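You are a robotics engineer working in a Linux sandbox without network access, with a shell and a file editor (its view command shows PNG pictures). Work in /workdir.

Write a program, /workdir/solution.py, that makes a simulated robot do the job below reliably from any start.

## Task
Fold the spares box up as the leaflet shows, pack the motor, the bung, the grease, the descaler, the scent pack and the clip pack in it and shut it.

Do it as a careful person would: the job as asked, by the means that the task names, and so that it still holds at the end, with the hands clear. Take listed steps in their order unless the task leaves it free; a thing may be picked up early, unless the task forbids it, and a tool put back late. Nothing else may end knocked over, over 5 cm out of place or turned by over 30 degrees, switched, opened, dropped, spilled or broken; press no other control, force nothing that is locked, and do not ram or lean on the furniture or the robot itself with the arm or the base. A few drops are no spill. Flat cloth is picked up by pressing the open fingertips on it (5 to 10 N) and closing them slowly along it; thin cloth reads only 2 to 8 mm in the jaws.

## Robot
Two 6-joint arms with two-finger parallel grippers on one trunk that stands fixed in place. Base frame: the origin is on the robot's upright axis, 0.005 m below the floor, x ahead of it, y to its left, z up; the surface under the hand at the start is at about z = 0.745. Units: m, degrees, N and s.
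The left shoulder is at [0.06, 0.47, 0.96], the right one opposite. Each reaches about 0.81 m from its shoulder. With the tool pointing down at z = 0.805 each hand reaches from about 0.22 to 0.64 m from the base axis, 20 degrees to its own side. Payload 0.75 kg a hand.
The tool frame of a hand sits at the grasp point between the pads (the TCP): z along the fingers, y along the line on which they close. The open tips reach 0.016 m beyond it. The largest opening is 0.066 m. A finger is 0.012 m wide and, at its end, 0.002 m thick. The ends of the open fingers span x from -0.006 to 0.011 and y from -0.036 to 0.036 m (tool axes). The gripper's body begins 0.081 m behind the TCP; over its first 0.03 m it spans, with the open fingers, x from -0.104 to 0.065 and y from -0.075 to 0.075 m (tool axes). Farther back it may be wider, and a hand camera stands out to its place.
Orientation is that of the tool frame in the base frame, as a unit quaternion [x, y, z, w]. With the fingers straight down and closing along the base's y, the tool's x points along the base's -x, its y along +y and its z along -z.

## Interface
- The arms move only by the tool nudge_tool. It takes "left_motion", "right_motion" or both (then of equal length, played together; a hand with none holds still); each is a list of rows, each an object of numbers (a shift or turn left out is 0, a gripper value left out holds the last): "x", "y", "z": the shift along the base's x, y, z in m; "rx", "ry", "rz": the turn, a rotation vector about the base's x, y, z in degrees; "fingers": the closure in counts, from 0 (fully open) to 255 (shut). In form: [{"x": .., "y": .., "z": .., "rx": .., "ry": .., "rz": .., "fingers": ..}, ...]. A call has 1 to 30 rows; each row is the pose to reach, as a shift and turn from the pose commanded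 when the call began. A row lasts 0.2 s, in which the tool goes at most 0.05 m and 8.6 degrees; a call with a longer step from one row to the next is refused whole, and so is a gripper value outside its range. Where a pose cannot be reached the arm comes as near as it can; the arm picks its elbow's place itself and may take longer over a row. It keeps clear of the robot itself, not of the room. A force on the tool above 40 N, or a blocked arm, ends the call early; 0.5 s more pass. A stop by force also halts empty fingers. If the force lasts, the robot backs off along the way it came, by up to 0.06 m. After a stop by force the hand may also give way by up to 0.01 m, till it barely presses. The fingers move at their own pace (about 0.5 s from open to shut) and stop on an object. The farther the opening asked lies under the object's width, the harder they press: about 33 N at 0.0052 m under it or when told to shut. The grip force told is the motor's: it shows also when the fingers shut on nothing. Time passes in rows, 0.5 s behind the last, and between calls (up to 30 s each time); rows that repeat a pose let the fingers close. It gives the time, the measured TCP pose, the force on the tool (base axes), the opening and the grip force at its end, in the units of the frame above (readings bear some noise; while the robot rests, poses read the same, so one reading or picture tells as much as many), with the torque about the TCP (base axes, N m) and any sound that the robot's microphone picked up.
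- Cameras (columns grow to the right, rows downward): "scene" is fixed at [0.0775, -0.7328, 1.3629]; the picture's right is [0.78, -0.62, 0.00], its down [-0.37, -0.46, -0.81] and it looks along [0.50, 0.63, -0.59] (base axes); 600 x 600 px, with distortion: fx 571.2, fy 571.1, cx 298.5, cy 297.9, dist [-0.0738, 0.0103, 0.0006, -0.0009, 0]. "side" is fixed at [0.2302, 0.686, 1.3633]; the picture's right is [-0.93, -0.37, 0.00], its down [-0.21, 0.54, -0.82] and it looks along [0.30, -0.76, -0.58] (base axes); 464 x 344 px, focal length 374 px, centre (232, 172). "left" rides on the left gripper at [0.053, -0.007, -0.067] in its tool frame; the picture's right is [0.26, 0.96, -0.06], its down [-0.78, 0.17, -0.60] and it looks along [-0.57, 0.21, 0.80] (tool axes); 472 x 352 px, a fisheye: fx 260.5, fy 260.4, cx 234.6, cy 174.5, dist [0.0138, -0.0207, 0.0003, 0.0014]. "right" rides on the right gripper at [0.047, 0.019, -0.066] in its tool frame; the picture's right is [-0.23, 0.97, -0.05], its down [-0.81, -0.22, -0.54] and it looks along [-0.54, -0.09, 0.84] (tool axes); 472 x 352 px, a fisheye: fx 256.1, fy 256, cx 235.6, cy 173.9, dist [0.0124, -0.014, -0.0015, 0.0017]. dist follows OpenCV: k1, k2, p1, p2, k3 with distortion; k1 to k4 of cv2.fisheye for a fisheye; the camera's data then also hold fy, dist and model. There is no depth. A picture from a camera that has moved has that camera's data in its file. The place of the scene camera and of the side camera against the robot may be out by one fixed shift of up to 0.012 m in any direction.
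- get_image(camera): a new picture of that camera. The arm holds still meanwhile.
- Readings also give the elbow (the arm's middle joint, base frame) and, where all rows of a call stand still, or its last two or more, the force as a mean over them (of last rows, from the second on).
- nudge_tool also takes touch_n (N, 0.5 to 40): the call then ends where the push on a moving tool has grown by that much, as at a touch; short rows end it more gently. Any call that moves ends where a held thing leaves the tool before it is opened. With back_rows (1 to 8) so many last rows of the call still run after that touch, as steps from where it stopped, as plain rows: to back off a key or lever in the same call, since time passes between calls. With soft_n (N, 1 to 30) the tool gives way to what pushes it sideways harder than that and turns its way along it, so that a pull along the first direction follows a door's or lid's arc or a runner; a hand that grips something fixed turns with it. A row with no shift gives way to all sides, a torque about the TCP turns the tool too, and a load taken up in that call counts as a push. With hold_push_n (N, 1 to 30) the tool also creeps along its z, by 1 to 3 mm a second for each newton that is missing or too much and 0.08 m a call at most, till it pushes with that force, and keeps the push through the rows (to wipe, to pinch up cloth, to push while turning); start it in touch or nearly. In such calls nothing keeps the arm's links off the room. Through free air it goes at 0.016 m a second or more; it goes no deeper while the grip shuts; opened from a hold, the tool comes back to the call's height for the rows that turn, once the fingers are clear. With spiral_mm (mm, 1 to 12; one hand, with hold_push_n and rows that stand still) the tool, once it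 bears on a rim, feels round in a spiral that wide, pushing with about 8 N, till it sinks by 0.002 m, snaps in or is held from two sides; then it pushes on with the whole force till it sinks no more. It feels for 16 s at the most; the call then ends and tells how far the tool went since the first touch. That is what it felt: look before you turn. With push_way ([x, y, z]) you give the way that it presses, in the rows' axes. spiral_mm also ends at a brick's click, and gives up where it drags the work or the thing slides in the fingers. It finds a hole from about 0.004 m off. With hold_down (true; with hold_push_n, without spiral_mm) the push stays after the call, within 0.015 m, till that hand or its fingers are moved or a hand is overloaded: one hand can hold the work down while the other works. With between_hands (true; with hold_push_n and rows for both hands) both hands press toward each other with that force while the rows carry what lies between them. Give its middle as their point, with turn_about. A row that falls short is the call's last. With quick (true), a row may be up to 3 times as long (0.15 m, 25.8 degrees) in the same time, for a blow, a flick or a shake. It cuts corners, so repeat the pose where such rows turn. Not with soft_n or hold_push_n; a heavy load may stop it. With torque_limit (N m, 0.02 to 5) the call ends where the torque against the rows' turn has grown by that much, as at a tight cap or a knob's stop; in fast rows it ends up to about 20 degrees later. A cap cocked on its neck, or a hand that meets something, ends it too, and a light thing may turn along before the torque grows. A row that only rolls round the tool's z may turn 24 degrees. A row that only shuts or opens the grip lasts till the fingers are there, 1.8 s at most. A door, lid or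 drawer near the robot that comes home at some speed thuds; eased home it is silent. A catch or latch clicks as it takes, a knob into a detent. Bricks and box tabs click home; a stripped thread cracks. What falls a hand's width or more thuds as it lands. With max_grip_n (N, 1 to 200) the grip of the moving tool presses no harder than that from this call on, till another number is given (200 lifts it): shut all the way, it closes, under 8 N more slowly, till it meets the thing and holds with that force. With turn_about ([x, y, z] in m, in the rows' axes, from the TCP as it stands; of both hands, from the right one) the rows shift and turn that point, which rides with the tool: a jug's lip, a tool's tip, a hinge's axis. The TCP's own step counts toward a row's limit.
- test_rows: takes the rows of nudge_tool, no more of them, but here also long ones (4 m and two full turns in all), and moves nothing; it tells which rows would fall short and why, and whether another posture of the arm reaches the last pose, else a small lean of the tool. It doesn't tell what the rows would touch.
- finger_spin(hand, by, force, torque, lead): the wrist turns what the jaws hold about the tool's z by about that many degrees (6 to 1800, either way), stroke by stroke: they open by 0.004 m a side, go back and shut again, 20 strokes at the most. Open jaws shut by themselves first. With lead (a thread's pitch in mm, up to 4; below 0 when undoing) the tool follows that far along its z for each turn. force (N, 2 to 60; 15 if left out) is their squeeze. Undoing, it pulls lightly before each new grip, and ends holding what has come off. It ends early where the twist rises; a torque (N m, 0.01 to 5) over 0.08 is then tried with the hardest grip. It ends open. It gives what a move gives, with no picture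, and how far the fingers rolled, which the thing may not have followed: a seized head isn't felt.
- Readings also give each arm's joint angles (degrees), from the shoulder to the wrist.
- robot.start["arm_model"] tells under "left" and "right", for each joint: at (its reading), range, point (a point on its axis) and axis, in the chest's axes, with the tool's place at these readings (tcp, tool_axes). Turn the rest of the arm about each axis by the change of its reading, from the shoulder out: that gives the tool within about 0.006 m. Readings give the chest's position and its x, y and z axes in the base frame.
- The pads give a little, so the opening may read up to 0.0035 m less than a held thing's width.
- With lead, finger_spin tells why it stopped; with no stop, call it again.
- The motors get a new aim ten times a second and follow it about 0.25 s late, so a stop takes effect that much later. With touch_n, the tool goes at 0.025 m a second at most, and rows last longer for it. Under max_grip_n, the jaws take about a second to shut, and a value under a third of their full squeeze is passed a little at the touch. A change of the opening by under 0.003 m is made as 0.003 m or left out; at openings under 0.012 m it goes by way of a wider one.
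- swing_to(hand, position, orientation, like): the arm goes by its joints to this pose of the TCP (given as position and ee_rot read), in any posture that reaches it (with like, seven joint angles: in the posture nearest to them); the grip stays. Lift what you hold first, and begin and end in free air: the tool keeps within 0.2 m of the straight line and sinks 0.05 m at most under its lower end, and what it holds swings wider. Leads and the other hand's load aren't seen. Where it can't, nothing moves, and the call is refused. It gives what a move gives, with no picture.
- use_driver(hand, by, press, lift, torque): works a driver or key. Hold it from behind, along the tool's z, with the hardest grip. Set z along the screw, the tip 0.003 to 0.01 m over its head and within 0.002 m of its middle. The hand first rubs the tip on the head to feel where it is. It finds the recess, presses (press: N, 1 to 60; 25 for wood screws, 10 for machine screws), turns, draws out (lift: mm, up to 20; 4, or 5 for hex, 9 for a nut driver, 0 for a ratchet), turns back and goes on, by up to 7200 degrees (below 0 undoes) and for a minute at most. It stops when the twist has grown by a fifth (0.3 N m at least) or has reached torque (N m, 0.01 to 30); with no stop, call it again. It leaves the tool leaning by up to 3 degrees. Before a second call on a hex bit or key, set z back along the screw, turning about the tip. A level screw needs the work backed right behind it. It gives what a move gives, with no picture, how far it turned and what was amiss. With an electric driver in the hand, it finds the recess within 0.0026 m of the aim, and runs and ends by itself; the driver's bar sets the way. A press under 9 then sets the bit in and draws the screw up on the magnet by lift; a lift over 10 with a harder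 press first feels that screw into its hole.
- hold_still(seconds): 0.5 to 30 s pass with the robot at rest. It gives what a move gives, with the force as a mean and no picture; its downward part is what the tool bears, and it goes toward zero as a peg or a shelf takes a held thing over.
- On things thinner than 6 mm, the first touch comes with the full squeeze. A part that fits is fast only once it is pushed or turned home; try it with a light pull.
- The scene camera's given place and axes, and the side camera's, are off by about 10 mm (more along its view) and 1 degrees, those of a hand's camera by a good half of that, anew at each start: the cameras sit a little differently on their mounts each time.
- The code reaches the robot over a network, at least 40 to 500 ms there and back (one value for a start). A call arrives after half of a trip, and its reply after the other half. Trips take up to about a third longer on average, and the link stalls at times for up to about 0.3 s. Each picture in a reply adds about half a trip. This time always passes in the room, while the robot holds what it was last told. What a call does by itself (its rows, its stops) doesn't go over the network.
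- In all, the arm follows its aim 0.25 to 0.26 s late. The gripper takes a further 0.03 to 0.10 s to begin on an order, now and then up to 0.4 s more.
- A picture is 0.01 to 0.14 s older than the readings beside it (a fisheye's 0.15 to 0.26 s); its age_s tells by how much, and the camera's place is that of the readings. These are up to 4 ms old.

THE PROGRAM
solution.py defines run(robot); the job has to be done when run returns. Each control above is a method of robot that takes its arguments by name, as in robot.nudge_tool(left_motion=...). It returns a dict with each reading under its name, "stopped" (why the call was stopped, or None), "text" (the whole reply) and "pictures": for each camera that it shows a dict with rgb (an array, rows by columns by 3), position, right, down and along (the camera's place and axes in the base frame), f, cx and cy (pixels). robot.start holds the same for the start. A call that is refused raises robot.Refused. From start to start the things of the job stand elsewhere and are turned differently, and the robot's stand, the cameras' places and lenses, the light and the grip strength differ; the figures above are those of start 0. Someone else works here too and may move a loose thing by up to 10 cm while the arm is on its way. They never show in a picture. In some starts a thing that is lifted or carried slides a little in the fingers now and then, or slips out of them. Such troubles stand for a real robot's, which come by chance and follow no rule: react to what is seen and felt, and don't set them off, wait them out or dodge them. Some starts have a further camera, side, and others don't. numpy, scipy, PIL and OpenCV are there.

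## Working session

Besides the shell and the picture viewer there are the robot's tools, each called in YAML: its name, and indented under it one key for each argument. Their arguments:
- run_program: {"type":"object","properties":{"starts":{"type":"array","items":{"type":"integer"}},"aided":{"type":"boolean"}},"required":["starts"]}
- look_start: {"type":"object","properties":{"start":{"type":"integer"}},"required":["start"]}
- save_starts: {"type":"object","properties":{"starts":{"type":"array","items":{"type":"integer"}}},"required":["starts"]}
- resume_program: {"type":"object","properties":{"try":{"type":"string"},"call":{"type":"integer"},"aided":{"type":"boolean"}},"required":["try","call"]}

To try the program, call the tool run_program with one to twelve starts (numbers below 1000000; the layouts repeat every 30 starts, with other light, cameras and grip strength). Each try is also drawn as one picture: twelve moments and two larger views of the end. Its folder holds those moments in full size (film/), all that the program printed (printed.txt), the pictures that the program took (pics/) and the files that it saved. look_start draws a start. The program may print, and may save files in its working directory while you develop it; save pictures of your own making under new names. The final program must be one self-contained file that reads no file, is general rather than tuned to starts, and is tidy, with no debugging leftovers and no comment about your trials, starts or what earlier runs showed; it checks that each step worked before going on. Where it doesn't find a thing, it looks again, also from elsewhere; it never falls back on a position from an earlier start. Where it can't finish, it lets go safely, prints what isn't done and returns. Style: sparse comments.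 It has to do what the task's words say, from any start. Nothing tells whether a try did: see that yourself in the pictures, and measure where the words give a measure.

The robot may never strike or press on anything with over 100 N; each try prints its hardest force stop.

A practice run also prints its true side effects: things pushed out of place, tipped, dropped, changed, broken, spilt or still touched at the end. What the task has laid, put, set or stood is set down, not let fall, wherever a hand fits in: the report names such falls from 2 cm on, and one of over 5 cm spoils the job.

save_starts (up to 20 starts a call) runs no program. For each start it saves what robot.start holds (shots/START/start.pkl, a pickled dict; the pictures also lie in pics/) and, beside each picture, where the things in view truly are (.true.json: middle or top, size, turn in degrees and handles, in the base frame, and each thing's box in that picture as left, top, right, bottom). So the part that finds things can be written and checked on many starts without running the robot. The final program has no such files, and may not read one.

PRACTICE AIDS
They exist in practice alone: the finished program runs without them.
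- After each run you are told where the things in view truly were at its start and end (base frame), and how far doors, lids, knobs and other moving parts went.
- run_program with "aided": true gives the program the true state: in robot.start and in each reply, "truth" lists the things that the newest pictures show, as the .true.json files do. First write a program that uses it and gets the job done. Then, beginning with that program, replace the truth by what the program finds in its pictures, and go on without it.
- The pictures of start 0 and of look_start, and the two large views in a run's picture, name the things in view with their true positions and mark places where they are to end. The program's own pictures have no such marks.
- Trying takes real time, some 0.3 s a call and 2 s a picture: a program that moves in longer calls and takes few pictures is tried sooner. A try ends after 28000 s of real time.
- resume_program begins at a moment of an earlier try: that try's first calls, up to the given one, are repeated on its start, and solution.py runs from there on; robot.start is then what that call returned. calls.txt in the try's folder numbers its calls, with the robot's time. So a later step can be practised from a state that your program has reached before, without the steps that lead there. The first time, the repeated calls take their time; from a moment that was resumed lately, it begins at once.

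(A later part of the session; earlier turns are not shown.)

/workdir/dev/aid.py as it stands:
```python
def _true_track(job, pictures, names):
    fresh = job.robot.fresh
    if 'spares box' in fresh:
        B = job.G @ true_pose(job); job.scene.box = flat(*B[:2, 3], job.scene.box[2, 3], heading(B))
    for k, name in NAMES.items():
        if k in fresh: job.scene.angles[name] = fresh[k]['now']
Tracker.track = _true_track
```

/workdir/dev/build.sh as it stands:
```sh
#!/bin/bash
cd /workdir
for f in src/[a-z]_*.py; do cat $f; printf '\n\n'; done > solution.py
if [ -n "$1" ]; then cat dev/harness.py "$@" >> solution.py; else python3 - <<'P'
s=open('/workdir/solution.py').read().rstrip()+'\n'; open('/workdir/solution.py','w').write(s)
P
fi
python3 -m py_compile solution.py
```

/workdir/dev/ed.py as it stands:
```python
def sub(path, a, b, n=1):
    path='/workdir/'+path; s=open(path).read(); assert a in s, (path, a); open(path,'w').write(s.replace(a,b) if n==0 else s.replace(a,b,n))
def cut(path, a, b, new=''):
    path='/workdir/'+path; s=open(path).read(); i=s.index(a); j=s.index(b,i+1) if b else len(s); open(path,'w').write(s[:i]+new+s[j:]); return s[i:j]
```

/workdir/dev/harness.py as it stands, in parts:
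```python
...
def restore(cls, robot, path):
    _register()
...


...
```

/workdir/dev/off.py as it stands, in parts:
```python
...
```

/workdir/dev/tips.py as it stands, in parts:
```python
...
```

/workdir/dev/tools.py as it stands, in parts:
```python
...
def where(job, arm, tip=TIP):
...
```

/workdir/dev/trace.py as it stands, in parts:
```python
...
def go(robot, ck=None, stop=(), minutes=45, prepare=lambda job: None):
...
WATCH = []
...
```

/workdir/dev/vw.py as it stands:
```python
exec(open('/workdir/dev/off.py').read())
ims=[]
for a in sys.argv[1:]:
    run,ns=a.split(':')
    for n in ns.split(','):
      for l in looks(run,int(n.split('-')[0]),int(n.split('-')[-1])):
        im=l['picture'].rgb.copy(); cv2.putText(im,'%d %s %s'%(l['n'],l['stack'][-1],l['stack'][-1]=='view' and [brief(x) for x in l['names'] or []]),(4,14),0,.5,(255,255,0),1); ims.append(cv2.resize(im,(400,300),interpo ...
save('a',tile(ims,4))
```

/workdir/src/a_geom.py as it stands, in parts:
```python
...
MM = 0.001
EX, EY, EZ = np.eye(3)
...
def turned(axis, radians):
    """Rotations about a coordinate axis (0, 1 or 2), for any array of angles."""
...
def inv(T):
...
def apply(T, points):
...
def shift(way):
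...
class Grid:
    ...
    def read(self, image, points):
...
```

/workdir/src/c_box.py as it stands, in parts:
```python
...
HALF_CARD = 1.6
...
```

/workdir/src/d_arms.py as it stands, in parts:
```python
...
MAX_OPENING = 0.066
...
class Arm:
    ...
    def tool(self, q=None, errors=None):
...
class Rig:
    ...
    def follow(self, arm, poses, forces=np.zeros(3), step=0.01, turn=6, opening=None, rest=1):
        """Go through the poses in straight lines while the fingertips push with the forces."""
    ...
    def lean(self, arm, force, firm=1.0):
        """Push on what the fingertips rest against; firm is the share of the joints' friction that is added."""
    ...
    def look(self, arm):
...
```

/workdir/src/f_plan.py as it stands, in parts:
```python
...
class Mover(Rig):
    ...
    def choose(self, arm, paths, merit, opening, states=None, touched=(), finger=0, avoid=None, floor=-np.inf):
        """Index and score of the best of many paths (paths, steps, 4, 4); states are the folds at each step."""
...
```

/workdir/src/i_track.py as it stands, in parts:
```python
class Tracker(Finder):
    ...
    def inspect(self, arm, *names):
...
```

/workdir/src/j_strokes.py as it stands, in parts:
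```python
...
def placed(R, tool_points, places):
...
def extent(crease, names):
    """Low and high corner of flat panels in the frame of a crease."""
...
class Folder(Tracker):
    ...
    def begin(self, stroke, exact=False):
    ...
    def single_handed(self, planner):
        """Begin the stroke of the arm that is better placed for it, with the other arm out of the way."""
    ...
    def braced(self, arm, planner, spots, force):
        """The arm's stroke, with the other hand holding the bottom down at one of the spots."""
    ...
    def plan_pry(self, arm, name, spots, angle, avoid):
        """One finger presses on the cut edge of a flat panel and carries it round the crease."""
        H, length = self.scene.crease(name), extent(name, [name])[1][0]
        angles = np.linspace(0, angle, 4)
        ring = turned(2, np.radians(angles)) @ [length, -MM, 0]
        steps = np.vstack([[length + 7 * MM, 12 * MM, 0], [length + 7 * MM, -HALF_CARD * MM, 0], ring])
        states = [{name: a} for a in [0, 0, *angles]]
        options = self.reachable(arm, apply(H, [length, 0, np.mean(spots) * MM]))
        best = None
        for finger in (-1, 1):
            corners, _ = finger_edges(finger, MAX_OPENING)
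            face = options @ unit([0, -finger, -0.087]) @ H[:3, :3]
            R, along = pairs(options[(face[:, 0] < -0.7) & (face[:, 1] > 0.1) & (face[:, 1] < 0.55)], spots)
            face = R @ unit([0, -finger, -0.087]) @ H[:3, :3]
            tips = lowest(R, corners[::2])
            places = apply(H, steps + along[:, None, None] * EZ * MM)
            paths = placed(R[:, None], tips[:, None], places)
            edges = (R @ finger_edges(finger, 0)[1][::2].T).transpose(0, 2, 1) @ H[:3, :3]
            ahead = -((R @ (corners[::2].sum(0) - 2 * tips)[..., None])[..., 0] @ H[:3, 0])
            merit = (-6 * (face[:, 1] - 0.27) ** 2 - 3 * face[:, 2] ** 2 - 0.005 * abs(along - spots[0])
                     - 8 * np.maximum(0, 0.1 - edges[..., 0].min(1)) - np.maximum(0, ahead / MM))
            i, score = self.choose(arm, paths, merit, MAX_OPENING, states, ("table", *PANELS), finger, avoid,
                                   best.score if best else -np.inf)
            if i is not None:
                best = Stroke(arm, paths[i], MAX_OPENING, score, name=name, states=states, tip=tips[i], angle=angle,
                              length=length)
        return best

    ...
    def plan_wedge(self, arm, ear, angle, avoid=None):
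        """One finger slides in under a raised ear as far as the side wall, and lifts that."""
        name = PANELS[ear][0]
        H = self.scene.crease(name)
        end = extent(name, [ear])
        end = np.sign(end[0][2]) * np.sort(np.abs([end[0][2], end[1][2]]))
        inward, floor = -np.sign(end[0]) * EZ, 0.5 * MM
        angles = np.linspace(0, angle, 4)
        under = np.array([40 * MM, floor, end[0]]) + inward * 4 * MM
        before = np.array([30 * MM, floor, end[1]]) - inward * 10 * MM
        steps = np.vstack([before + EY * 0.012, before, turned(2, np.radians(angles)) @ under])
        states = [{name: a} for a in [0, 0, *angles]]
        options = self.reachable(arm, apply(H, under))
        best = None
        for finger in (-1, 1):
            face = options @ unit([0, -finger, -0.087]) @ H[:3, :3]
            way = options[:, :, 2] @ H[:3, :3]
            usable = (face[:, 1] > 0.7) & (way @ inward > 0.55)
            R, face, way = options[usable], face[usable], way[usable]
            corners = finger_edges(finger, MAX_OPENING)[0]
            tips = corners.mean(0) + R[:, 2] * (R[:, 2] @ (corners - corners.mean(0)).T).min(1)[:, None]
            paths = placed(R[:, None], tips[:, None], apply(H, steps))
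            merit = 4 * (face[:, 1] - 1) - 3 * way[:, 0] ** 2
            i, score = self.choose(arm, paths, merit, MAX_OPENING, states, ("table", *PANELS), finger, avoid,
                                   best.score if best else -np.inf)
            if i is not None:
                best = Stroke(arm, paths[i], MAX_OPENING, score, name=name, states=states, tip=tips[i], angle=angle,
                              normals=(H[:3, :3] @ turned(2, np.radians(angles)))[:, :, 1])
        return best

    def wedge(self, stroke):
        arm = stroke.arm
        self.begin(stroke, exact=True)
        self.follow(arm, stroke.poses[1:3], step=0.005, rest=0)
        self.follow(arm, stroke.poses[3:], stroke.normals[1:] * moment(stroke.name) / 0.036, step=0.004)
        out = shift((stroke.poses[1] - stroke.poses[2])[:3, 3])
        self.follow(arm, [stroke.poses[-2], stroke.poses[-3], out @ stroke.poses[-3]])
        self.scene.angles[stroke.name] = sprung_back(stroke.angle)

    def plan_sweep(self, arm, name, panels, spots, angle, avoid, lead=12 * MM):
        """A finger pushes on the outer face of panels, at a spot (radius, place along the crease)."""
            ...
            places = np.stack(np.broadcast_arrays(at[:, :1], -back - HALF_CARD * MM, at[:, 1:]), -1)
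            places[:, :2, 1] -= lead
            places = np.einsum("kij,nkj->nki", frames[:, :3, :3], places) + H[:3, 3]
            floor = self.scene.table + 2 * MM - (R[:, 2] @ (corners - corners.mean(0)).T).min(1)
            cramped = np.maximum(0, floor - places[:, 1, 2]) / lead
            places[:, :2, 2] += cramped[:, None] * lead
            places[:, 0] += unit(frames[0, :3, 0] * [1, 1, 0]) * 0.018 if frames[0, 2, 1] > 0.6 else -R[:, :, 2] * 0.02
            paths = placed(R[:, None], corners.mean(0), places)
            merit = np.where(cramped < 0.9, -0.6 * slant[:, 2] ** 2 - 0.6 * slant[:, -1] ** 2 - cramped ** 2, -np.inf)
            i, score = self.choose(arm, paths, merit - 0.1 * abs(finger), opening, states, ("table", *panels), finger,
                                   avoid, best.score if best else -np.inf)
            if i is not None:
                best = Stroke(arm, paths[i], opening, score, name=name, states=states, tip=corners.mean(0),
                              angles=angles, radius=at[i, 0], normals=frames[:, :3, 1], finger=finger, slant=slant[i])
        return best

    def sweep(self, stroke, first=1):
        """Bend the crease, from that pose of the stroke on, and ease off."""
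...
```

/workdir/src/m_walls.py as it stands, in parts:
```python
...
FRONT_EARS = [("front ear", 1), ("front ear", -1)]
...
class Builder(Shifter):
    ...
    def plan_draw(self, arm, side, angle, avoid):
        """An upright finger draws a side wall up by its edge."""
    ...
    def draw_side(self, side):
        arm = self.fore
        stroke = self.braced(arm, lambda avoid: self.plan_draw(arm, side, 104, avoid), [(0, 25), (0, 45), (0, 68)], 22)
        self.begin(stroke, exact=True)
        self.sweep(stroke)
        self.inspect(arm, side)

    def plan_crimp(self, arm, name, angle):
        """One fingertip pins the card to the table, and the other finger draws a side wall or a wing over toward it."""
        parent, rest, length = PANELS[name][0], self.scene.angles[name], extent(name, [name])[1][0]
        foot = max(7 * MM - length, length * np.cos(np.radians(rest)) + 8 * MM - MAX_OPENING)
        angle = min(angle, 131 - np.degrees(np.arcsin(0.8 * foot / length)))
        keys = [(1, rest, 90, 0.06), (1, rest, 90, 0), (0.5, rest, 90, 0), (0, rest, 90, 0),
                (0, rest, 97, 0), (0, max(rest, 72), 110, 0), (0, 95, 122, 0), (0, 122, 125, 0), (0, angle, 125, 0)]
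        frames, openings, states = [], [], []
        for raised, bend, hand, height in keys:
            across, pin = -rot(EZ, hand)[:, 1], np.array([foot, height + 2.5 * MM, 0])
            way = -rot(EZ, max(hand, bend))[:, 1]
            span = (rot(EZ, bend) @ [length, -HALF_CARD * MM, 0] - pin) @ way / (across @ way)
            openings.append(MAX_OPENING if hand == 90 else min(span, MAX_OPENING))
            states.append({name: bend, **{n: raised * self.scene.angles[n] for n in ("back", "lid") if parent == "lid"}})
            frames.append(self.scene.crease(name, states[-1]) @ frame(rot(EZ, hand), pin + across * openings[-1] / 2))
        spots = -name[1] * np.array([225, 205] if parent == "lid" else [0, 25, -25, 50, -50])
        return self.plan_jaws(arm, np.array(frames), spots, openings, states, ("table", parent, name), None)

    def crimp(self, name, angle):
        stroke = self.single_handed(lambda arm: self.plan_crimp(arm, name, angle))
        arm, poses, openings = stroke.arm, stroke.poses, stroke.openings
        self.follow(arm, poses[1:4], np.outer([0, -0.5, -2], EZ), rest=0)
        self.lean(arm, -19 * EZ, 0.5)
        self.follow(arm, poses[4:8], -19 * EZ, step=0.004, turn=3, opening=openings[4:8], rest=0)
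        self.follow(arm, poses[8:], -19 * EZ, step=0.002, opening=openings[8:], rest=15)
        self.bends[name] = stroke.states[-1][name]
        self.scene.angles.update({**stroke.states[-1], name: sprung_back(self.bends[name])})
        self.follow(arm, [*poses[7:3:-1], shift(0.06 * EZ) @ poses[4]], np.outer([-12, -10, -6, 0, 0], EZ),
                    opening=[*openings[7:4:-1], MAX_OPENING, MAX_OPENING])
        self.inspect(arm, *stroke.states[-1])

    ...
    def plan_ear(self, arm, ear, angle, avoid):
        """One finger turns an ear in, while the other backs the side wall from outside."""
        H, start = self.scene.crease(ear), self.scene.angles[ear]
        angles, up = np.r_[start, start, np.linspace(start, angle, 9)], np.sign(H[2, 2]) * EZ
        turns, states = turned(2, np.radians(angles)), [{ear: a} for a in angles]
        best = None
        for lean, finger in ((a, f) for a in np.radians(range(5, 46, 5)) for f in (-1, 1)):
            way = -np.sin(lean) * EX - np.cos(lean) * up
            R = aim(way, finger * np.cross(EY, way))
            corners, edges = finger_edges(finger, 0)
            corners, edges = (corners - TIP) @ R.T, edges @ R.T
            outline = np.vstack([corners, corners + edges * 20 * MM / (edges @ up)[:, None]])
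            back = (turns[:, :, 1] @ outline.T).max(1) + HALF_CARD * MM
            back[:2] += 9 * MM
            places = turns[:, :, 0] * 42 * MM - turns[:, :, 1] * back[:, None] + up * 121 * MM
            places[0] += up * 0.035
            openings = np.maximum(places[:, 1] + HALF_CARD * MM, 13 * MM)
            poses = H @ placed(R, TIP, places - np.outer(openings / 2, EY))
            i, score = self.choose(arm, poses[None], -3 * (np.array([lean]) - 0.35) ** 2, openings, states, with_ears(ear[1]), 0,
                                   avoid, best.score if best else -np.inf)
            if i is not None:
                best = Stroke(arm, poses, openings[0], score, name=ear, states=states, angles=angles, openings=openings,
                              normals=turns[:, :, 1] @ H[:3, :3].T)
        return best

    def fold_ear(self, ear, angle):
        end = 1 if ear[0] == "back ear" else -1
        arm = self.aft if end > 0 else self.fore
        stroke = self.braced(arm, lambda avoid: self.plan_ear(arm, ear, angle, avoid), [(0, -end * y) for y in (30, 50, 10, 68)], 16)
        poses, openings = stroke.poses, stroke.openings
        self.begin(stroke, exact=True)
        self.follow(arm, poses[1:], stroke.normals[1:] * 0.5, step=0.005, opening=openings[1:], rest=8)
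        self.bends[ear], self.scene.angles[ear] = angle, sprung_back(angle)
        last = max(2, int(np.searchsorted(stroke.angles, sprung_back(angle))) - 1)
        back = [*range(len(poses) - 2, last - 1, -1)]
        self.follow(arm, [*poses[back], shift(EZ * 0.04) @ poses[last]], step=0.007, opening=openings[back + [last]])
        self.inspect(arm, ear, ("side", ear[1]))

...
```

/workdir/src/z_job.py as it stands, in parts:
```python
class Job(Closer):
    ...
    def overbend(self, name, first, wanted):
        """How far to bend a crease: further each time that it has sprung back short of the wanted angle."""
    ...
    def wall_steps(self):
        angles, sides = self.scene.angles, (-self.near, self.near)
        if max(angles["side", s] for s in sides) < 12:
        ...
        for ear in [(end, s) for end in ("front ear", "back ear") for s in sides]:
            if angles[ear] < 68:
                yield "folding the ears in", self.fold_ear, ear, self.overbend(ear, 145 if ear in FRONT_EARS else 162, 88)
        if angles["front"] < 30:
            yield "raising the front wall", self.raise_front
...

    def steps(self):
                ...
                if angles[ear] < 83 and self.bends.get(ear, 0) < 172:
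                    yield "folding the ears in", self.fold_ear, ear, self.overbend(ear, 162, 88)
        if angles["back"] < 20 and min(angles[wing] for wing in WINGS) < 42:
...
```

View /workdir/runs/056_start21/film.png

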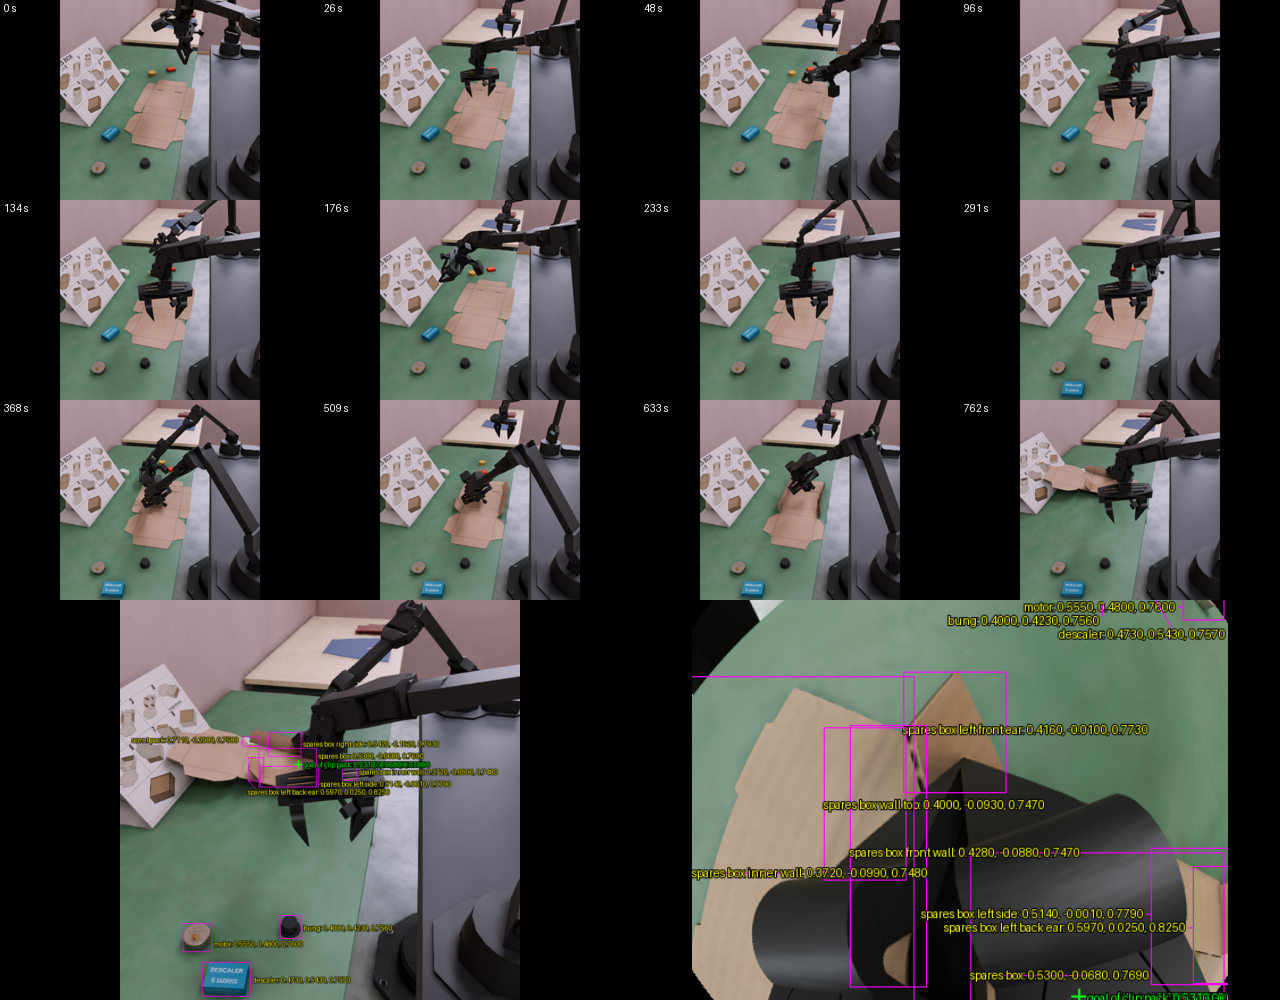

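```bash
cd /workdir && cat > dev/x.py <<'E'
def experiment(robot):
    job = restore(Job, robot, '055_start21/ck_221.pkl')
    ear = ('front ear', -1); arm = job.fore
    s = job.braced(arm, lambda avoid: job.plan_ear(arm, ear, 145, avoid), [(0, y) for y in (30, 50, 10, 68)], 16)
    job.begin(s, exact=True)
    WATCH[:] = ['experiment']
    for k in range(1, 7):
        job.follow(arm, s.poses[k:k+1], s.normals[k:k+1] * 0.5, step=0.005, opening=s.openings[k:k+1])
        print(k, s.angles[k], arm.force); job.look(arm); job.look(job.aft)
E
dev/build.sh dev/trace.py dev/aid.py dev/x.py; python3 dev/tips.py 056_start21 221 231 238
```

```text
231 t664 r 2 [ 124.6 -117.2   59.1] [ 137.5 -117.1   57.7] z [-10  50 -86] o13.0 g0.0 [-8 -4  2] 
232 t665 r 2 [ 127.1 -118.6   59.3] [ 140.  -118.6   57.7] z [-10  50 -86] o13.0 g0.0 [-12  -5   2] 
233 t666 r 2 [ 126.  -117.8   58.1] [ 138.9 -117.7   56.7] z [-10  50 -86] o13.0 g0.2 [12  5 -3] 
234 t674 r 30 [ 58.4 -61.2  33.4] [ 97.3 -61.   29.1] z [-10  50 -86] o39.2 g0.3 [-8 -7  3] 
235 t677 r 12 [ 69.2 -45.   32.6] [ 98.2 -45.1  29.3] z [-10  50 -86] o29.2 g0.3 [-7 -6  2] 
236 t681 r 15 [ 57.9 -95.1  72.4] [ 95.9 -95.3  68. ] z [-10  50 -86] o38.2 g0.1 [ 0  1 -5] 
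237 t684 r 8 [ 21.9 -37.9 157.2] [ 87.3 -38.2 165.5] z [ 11  49 -87] o65.9 g0.1 [ 6  5 -2] 
```

resume_program:
  try: "055_start21"
  call: 221
  aided: true

```text
start 21: the program ran to its end; ended at 687 s after 35 calls; force stops 0; side effects: spares is still touched; spares left front ear is still touched; picture: runs/058_start21/film.png
truly, at the start (base frame, m): spares box middle [0.398, 0.012, 0.747], turned -2.0 degrees; motor middle [0.555, 0.48, 0.76], turned 17.0 degrees; spares box inside top [0.398, 0.013, 0.748], turned -2.0 degrees; bung middle [0.4, 0.423, 0.756], turned 64.0 degrees; grease middle [0.532, -0.232, 0.756], turned 166.0 degrees; descaler middle [0.581, 0.314, 0.757], turned 69.0 degrees; scent pack middle [0.711, -0.208, 0.758], turned 161.0 degrees; clip pack middle [0.424, -0.312, 0.754], turned -153.0 degrees; spares box wall top middle [0.392, -0.124, 0.747], turned to -0.0 degrees (shut 90.0, open 0.0); spares box front wall middle [0.393, -0.096, 0.747], turned to -0.0 degrees (shut 90.0, open 0.0); spares box left front ear middle [0.277, -0.091, 0.747], turned to -0.0 degrees (shut 90.0, open 0.0); spares box inner wall middle [0.391, -0.153, 0.747], turned to -0.0 degrees (shut 90.0, open 0.0); spares box left side middle [0.28, 0.016, 0.747], turned to -0.0 degrees (shut 90.0, open 0.0); spares box left back ear middle [0.285, 0.123, 0.747], turned to 0.0 degrees (shut 90.0, open 0.0); spares box left lid wing middle [0.299, 0.228, 0.747], turned to 0.0 degrees (shut 90.0, open 0.0); spares box right front ear middle [0.51, -0.1, 0.747], turned to -0.0 degrees (shut 90.0, open 0.0)
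truly, at the end (base frame, m): spares box middle [0.423, 0.02, 0.748], turned 4.0 degrees; motor middle [0.555, 0.48, 0.76], turned 17.0 degrees; spares box inside top [0.423, 0.022, 0.749], turned 4.0 degrees; bung middle [0.4, 0.423, 0.756], turned 64.0 degrees; grease middle [0.499, -0.392, 0.756], turned -179.0 degrees; descaler middle [0.473, 0.543, 0.757], turned -170.0 degrees; scent pack middle [0.711, -0.208, 0.758], turned 161.0 degrees; clip pack middle [0.472, -0.258, 0.754], turned -151.0 degrees; spares box left front ear middle [0.353, -0.091, 0.771], turned to 13.6 degrees (shut 90.0, open 0.0); spares box back wall middle [0.416, 0.127, 0.747], turned to 0.7 degrees (shut 90.0, open 0.0); spares box left side middle [0.34, 0.015, 0.772], turned to 107.6 degrees (shut 90.0, open 0.0); spares box right side middle [0.518, 0.027, 0.773], turned to 83.2 degrees (shut 90.0, open 0.0); spares box front wall middle [0.43, -0.087, 0.748], turned to -3.1 degrees (shut 90.0, open 0.0); spares box wall top middle [0.432, -0.115, 0.747], turned to 2.1 degrees (shut 90.0, open 0.0); spares box right back ear middle [0.513, 0.133, 0.772], turned to -4.7 degrees (shut 90.0, open 0.0); spares box left back ear middle [0.328, 0.121, 0.772], turned to -10.0 degrees (shut 90.0, open 0.0)
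truly, parts that move: spares box wall top turns from 90 (shut) to 0 (open) degrees: -0 at the start, -0 to 2.1 on the way, 2.1 at the end; spares box front wall turns from 90 (shut) to 0 (open) degrees: -0 at the start, -3.6 to 0.2 on the way, -3.1 at the end; spares box left front ear turns from 90 (shut) to 0 (open) degrees: -0 at the start, -7.3 to 14.7 on the way, 13.6 at the end; spares box inner wall turns from 90 (shut) to 0 (open) degrees: -0 at the start, -0 to 1.2 on the way, 1.2 at the end; spares box left side turns from 90 (shut) to 0 (open) degrees: -0 at the start, -0 to 108.4 on the way, 107.6 at the end; spares box left back ear turns from 90 (shut) to 0 (open) degrees: 0 at the start, -10 to 0 on the way, -10 at the end; spares box left lid wing turns from 90 (shut) to 0 (open) degrees: 0 at the start, 0 to 0 on the way, 0 at the end; spares box right front ear turns from 90 (shut) to 0 (open) degrees: -0 at the start, -2.3 to -0 on the way, -2.3 at the end
    234 r follow o13 g0 [0 0 0] S-=86 FE-=-7 BE-=-10 S+=83 BE+=-5
1 -7.3 [-0.4  0.6  3.2]
    238 r follow o13 g0 [0 0 0]
2 -7.3 [-3.5 -5.7  2. ]
    242 r follow o13 g0 [0 0 0] inner=1 S-=88 FE-=5
3 11.7375 [-6.2 -3.5  2.6]
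    246 r follow o13 g0 [0 0 0] S-=96 FE-=14
4 30.775000000000002 [-5.  -3.5  2.2]
    250 r follow o25 g0 [0 0 0] front=-4 rim=2 S-=108 FE-=15
5 49.81250000000001 [ -9.8 -12.    6.2]
    254 r follow o36 g0 [10 7 4] FE-=14
6 68.85000000000001 [ -7.2 -10.    4.2]
real time 66
```

```bash
cd /workdir && python3 dev/vw.py 058_start21:243-260
```

```text
(no output)
```

View /workdir/tmp/a.png

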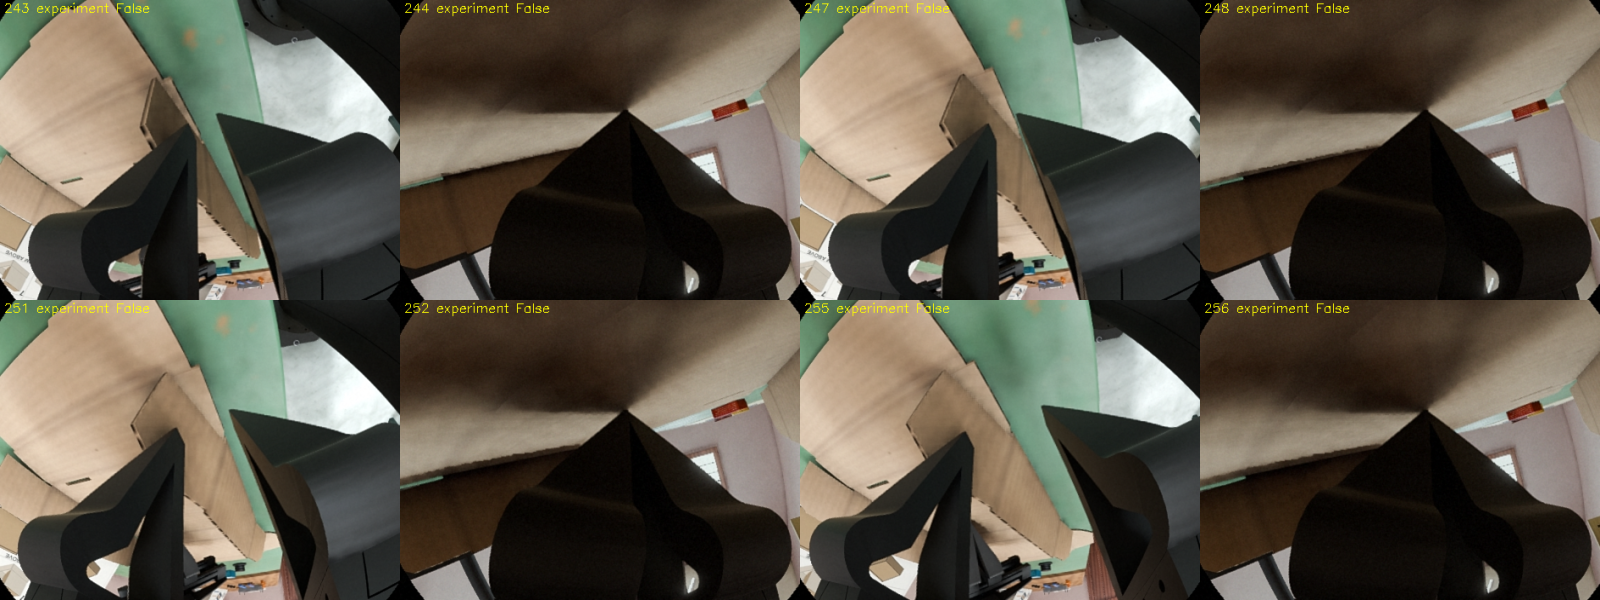

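```bash
cd /workdir && cat > tmp/p.py <<'E'
exec(open('/workdir/dev/ed.py').read())
sub('src/j_strokes.py','''        best = None
        for finger in (0, -1, 1):''','''        upright = abs(H[2, 2]) > 0.7
        if upright:
            options = options[abs(options[:, :, 2] @ H[:3, 2]) > 0.8]
        best = None
        for finger in (0, -1, 1):''')
sub('src/j_strokes.py','''            merit = np.where(cramped < 0.9, -0.6 * slant[:, 2] ** 2 - 0.6 * slant[:, -1] ** 2 - cramped ** 2, -np.inf)
            i, score = self.choose(arm, paths, merit - 0.1 * abs(finger), opening, states, ("table", *panels), finger,
                                   avoid, best.score if best else -np.inf)''','''            flaws = 0.6 * (slant[:, 2] ** 2 + slant[:, -1] ** 2) + 3 * upright * (slant[:, 2:5] ** 2).mean(1) + cramped ** 2
            i, score = self.choose(arm, paths, np.where(cramped < 0.9, -flaws - 0.1 * abs(finger), -np.inf), opening, states,
                                   ("table", *panels), finger, avoid, best.score if best else -np.inf)''')
sub('src/j_strokes.py',', finger=finger, slant=slant[i])',')')
sub('src/m_walls.py','''    def fold_ear(self, ear, angle):
        end = 1 if ear[0] == "back ear" else -1
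        arm = self.aft if end > 0 else self.fore
        stroke = self.braced(arm, lambda avoid: self.plan_ear(arm, ear, angle, avoid), [(0, -end * y) for y in (30, 50, 10, 68)], 16)
        poses, openings = stroke.poses, stroke.openings
''','''    def braced_for_ear(self, ear, planner):
        arm, end = (self.fore, 1) if ear in FRONT_EARS else (self.aft, -1)
        return self.braced(arm, lambda avoid: planner(arm, avoid), [(0, end * y) for y in (30, 50, 10, 68)], 16)

    def turn_ear(self, ear):
        """A fingertip pushes an ear in, low down so as not to tip the side wall."""
        spots = [(48, np.sign(extent(ear, [ear])[1][2]) * x) for x in (108, 118)]
        stroke = self.braced_for_ear(ear, lambda arm, avoid: self.plan_sweep(arm, ear, [ear], spots, 112, avoid))
        self.begin(stroke)
        self.sweep(stroke)
        self.inspect(stroke.arm, ear, ("side", ear[1]))

    def crease_ear(self, ear, angle):
        stroke = self.braced_for_ear(ear, lambda arm, avoid: self.plan_ear(arm, ear, angle, avoid))
        arm, poses, openings = stroke.arm, stroke.poses, stroke.openings
''')
sub('src/m_walls.py','range(5, 46, 5)','range(20, 46, 5)')
sub('src/m_walls.py','- 0.35) ** 2','- 0.6) ** 2')
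sub('src/m_walls.py','np.linspace(start, angle, 9)], np.sign','np.linspace(start, angle, 7)], np.sign')
sub('src/m_walls.py','up * 121 * MM','up * 116 * MM')
sub('src/m_walls.py','edges * 20 * MM','edges * 25 * MM')
sub('src/m_walls.py','places[0] += up * 0.035','places[0] += up * 0.04')
sub('src/m_walls.py','openings = np.maximum(places[:, 1] + HALF_CARD * MM, 13 * MM)','openings = places[:, 1] + HALF_CARD * MM')
sub('src/z_job.py','''            if angles[ear] < 68:
                yield "folding the ears in", self.fold_ear, ear, self.overbend(ear, 145 if ear in FRONT_EARS else 162, 88)
''','''            if angles[ear] < 42:
                yield "turning the ears in", self.turn_ear, ear
            if angles[ear] < 75:
                yield "creasing the ears", self.crease_ear, ear, self.overbend(ear, 154 if ear in FRONT_EARS else 164, 88)
''')
sub('src/z_job.py','yield "folding the ears in", self.fold_ear, ear, self.overbend(ear, 162, 88)','yield "creasing the ears", self.crease_ear, ear, self.overbend(ear, 164, 88)')
sub('src/m_walls.py','(0, rest, 97, 0), (0, max(rest, 72), 110, 0), (0, 95, 122, 0), (0, 122, 125, 0)','(0, max(rest, 80), 91, 0), (0, 95, 100, 0), (0, 110, 114, 0), (0, 122, 125, 0)')
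E
python3 tmp/p.py; cat > dev/x.py <<'E'
def experiment(robot):
    job = restore(Job, robot, '055_start7/ck_193.pkl')
    name = ('side', -1)
    job.draw_side(name)
    for rep in range(2):
        WATCH.clear()
        s = job.single_handed(lambda arm: job.plan_crimp(arm, name, 156)); arm = s.arm
        job.follow(arm, s.poses[1:4], np.outer([0, -0.5, -2], EZ), rest=0)
        WATCH[:] = ['experiment']
        job.lean(arm, -19 * EZ, 0.5)
        for k in range(4, 9):
            job.follow(arm, s.poses[k:k+1], -19 * EZ, step=0.004, turn=3, opening=s.openings[k:k+1])
            T = inv(job.scene.box) @ arm.tool()
            print(k, round(s.states[k][name]), arm.force, *[apply(T, [.003, f * arm.opening / 2, .016]) / MM for f in (-1, 1)]); job.look(arm)
        job.follow(arm, [*s.poses[7:3:-1], shift(0.06 * EZ) @ s.poses[4]], np.outer([-12, -10, -6, 0, 0], EZ), opening=[*s.openings[7:4:-1], MAX_OPENING, MAX_OPENING])
        WATCH.clear(); job.inspect(arm, name)
E
dev/build.sh dev/trace.py dev/aid.py dev/x.py
```

```text
(no output)
```

resume_program:
  try: "055_start7"
  call: 193
  aided: true

```text
start 7: the program ran to its end; ended at 626 s after 60 calls; force stops 0; side effects: none; picture: runs/059_start7/film.png
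truly, at the start (base frame, m): spares box middle [0.439, 0.125, 0.738], turned -160.0 degrees; motor middle [0.368, -0.149, 0.753], turned -162.0 degrees; spares box inside top [0.439, 0.124, 0.74], turned -160.0 degrees; bung middle [0.561, 0.364, 0.748], turned 156.0 degrees; grease middle [0.292, 0.389, 0.748], turned -93.0 degrees; descaler middle [0.625, -0.367, 0.747], turned -46.0 degrees; scent pack middle [0.382, -0.268, 0.749], turned -18.0 degrees; clip pack middle [0.537, 0.473, 0.745], turned 51.0 degrees; spares box front wall middle [0.402, 0.226, 0.738], turned to -0.0 degrees (shut 90.0, open 0.0); spares box wall top middle [0.393, 0.253, 0.738], turned to -0.0 degrees (shut 90.0, open 0.0); spares box inner wall middle [0.383, 0.28, 0.738], turned to -0.0 degrees (shut 90.0, open 0.0); spares box right front ear middle [0.292, 0.187, 0.738], turned to -0.0 degrees (shut 90.0, open 0.0); spares box left front ear middle [0.513, 0.266, 0.738], turned to -0.0 degrees (shut 90.0, open 0.0); spares box right lid wing middle [0.41, -0.111, 0.738], turned to 0.0 degrees (shut 90.0, open 0.0); spares box right back ear middle [0.365, -0.015, 0.738], turned to 0.0 degrees (shut 90.0, open 0.0); spares box right side middle [0.328, 0.086, 0.738], turned to 0.0 degrees (shut 90.0, open 0.0)
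truly, at the end (base frame, m): spares box middle [0.37, -0.002, 0.738], turned -171.0 degrees; motor middle [0.475, -0.433, 0.753], turned -158.0 degrees; spares box inside top [0.37, -0.003, 0.74], turned -171.0 degrees; bung middle [0.561, 0.364, 0.748], turned 156.0 degrees; grease middle [0.292, 0.389, 0.748], turned -93.0 degrees; descaler middle [0.625, -0.367, 0.747], turned -46.0 degrees; scent pack middle [0.475, -0.557, 0.749], turned -12.0 degrees; clip pack middle [0.537, 0.473, 0.745], turned 51.0 degrees; spares box left side middle [0.466, 0.013, 0.763], turned to 76.5 degrees (shut 90.0, open 0.0); spares box left front ear middle [0.447, 0.119, 0.764], turned to 5.0 degrees (shut 90.0, open 0.0); spares box left back ear middle [0.483, -0.092, 0.763], turned to -0.8 degrees (shut 90.0, open 0.0); spares box front wall middle [0.353, 0.104, 0.738], turned to 0.0 degrees (shut 90.0, open 0.0); spares box wall top middle [0.349, 0.133, 0.738], turned to 0.5 degrees (shut 90.0, open 0.0); spares box back wall middle [0.386, -0.108, 0.738], turned to -0.0 degrees (shut 90.0, open 0.0); spares box inner wall middle [0.345, 0.161, 0.739], turned to 0.8 degrees (shut 90.0, open 0.0); spares box lid flap middle [0.416, -0.305, 0.738], turned to 0.0 degrees (shut 90.0, open 0.0)
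truly, parts that move: spares box front wall turns from 90 (shut) to 0 (open) degrees: -0 at the start, -7 to 0.1 on the way, 0 at the end; spares box wall top turns from 90 (shut) to 0 (open) degrees: -0 at the start, -0 to 4.7 on the way, 0.5 at the end; spares box inner wall turns from 90 (shut) to 0 (open) degrees: -0 at the start, -0 to 0.8 on the way, 0.8 at the end; spares box right front ear turns from 90 (shut) to 0 (open) degrees: -0 at the start, -0 to 12.4 on the way, 12.4 at the end; spares box left front ear turns from 90 (shut) to 0 (open) degrees: -0 at the start, -3.7 to 18.2 on the way, 5 at the end; spares box right lid wing turns from 90 (shut) to 0 (open) degrees: 0 at the start, 0 to 0 on the way, 0 at the end; spares box right back ear turns from 90 (shut) to 0 (open) degrees: 0 at the start, 0 to 0 on the way, 0 at the end; spares box right side turns from 90 (shut) to 0 (open) degrees: 0 at the start, 0 to 24.3 on the way, 23.9 at the end
    210 l lean o65 g0 [0 -0 -0] S-=49 FE-=18 S+=24
    212 l follow o35 g0 [3 -2 1] S-=72
4 80 [11.  -7.3 10. ] [-68.1 -47.5   2.9] [-103.4  -47.6    3.6]
    215 l follow o29 g0 [4 -3 1] S-=86
5 95 [ 9.6 -7.  11.4] [-66.8 -48.6   3. ] [-95.8 -48.8   7.9]
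    218 l follow o27 g4 [6 -4 1] front=-2 rim=1 S-=100
6 110 [ 3.7 -2.5 15.7] [-64.8 -49.8   4.1] [-89.9 -50.3  14.9]
    221 l follow o23 g3 [6 -4 1] front=-4 rim=3 back=1 S-=108
7 122 [ 1.7  0.2 15.8] [-70.  -48.8   6.3] [-88.8 -49.2  19.7]
    224 l follow o12 g3 [7 -4 1] front=-7 rim=5 S-=117 FE-=16 BE-=-1
8 153 [ 0.7  1.8 22.2] [-73.7 -48.2   7.5] [-83.7 -48.4  14.7]
    227 l follow o66 g0 [18 -1 3] front=0 rim=0 back=-0 S-=67 FE-=13
    234 l lean o66 g0 [-0 -0 -0]
    236 l follow o49 g0 [-0 -2 -0] S-=76
4 80 [ 8.  -8.7  9.8] [-53.7 -21.9   3.5] [-102.7  -22.1    4.2]
    239 l follow o44 g0 [2 -3 1] S-=90
5 95 [ 8.7 -7.  10.9] [-52.3 -23.3   3.6] [-95.4 -23.7  10.7]
    242 l follow o40 g4 [2 -4 1] front=-2 rim=1 S-=106
6 110 [ 1.1 -1.9 16.7] [-50.6 -24.5   4.6] [-86.8 -25.1  20.4]
    245 l follow o35 g1 [2 -2 1] front=-4 rim=3 back=1 S-=116 FE-=12
7 122 [-5.2  5.2 27.3] [-54.9 -22.1   6.2] [-83.2 -22.7  26.2]
    248 l follow o18 g6 [3 -2 1] front=-0 rim=0 S-=136 FE-=-3 BE-=-4
8 156 [ 4.2 -2.5 19. ] [-60.2 -22.5   4.5] [-75.2 -22.7  15.4]
    251 l follow o66 g0 [12 -0 2] back=-0 S-=76 FE-=5 BE-=-1
real time 113
```

```bash
cd /workdir && cat > tmp/p.py <<'E'
exec(open('/workdir/dev/ed.py').read())
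sub('src/j_strokes.py','''        out = shift((stroke.poses[1] - stroke.poses[2])[:3, 3])
        self.follow(arm, [stroke.poses[-2], stroke.poses[-3], out @ stroke.poses[-3]])
''','''        # The ear is pressed flat again, or it would dig in once the side wall is past upright.
        out = shift((stroke.poses[1] - stroke.poses[2])[:3, 3]) @ stroke.poses[-3]
        over = shift(0.038 * EZ) @ stroke.flatten
        self.follow(arm, [stroke.poses[-2], stroke.poses[-3], out, shift(0.03 * EZ) @ out, over, *[stroke.flatten] * 4, over])
''')
sub('src/j_strokes.py','''                              normals=(H[:3, :3] @ turned(2, np.radians(angles)))[:, :, 1])''','''                              normals=(H[:3, :3] @ turned(2, np.radians(angles)))[:, :, 1],
                              flatten=placed(R[i], tips[i], apply(H, [8 * MM, 6 * MM, end[1]] + inward * 10 * MM)))''')
sub('src/m_walls.py','[0, 25, -25, 50, -50]','[50, 35, 20, 0, -25]')
sub('src/m_walls.py','''        self.follow(arm, [*poses[7:3:-1], shift(0.06 * EZ) @ poses[4]], np.outer([-12, -10, -6, 0, 0], EZ),
                    opening=[*openings[7:4:-1], MAX_OPENING, MAX_OPENING])
''','''        self.follow(arm, [poses[8], *shift(2 * MM * EZ) @ poses[7:4:-1], shift(4 * MM * EZ) @ poses[3]],
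                    np.outer([-4, -1, 0, 0, 0], EZ), step=0.004, opening=[*openings[8:4:-1], MAX_OPENING], rest=0)
        self.follow(arm, [shift(0.06 * EZ) @ poses[3]], rest=0)
''')
sub('src/m_walls.py','-19 * EZ','-17 * EZ',0)
sub('src/m_walls.py','(0, max(rest, 80), 91, 0), (0, 95, 100, 0), (0, 110, 114, 0)','(0, max(rest, 80), 94, 0), (0, 95, 105, 0), (0, 110, 117, 0)')
sub('src/m_walls.py','self.plan_draw(arm, side, 104, avoid)','self.plan_draw(arm, side, 115, avoid)')
E
python3 tmp/p.py; (V=1 UNTIL="raising the front wall" python3 dev/dry.py 21:413,0,0 | tail -16 & V=1 UNTIL="raising the front wall" python3 dev/dry.py 7:415,0,180 | tail -13 > tmp/o.txt; wait; cat tmp/o.txt)
cat > dev/x.py <<'E'
def experiment(robot):
    WATCH[:] = ['roll_front', 'lock_front']
    go(robot, minutes=28)
E
dev/build.sh dev/trace.py dev/aid.py dev/x.py
```

```text
lift_side1 R-0.8 (79,60,-90) 0.1s
lift_side-1 R-0.2 (111,20,105) 0.2s
lift_side-1 R-0.5 (90,60,90) 0.1s
draw_side(side,-1) L-1.0 (-112,50,-30) R-0.0 (0,0,-90) 0.5s
crimp(side,-1) L-0.5 (-141,42,-59) 0.1s
draw_side(side,1) L-0.8 (-74,50,-15) R-0.8 (90,35,-180) 0.2s
crimp(side,1) L-1.2 (-25,38,70) 0.2s
turn_ear(frontear,1) L-0.8 (-74,50,-15) R-0.1 (83,20,15) 0.5s
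crease_ear(frontear,1) R-0.1 (96,35,-173) 0.2s
turn_ear(frontear,-1 R-0.1 (55,20,90) 0.3s
crease_ear(frontear,-1 R-0.2 (81,25,-10) 0.1s
turn_ear(backear,1) R-0.9 (76,30,-150) L-0.1 (-83,20,0) 0.6s
crease_ear(backear,1) L-0.2 (-96,35,173) 0.2s
turn_ear(backear,-1) L-0.1 (-83,20,30) 0.4s
crease_ear(backear,-1) L-0.2 (-81,25,10) 0.1s
| 4 s cpu, 488 s sim
draw_side(side,1) L-0.1 (90,10,-180) 0.1s
crimp(side,1) R-0.7 (-39,42,59) 0.2s
draw_side(side,-1) R-0.8 (-106,50,15) L-1.0 (90,35,180) 0.2s
crimp(side,-1) R-1.5 (-155,38,-70) 0.2s
turn_ear(frontear,-1 R-0.8 (-106,50,15) L-0.1 (97,20,-15) 0.5s
crease_ear(frontear,-1 L-0.2 (84,35,173) 0.2s
turn_ear(frontear,1) L-0.1 (97,20,45) 0.3s
crease_ear(frontear,1) L-0.2 (99,25,10) 0.1s
turn_ear(backear,-1) L-0.9 (104,30,150) R-0.1 (-97,20,-0) 0.6s
crease_ear(backear,-1) R-0.3 (-84,35,-173) 0.2s
turn_ear(backear,1) R-0.1 (-97,20,-30) 0.4s
crease_ear(backear,1) R-0.2 (-99,25,-10) 0.1s
| 5 s cpu, 513 s sim
```

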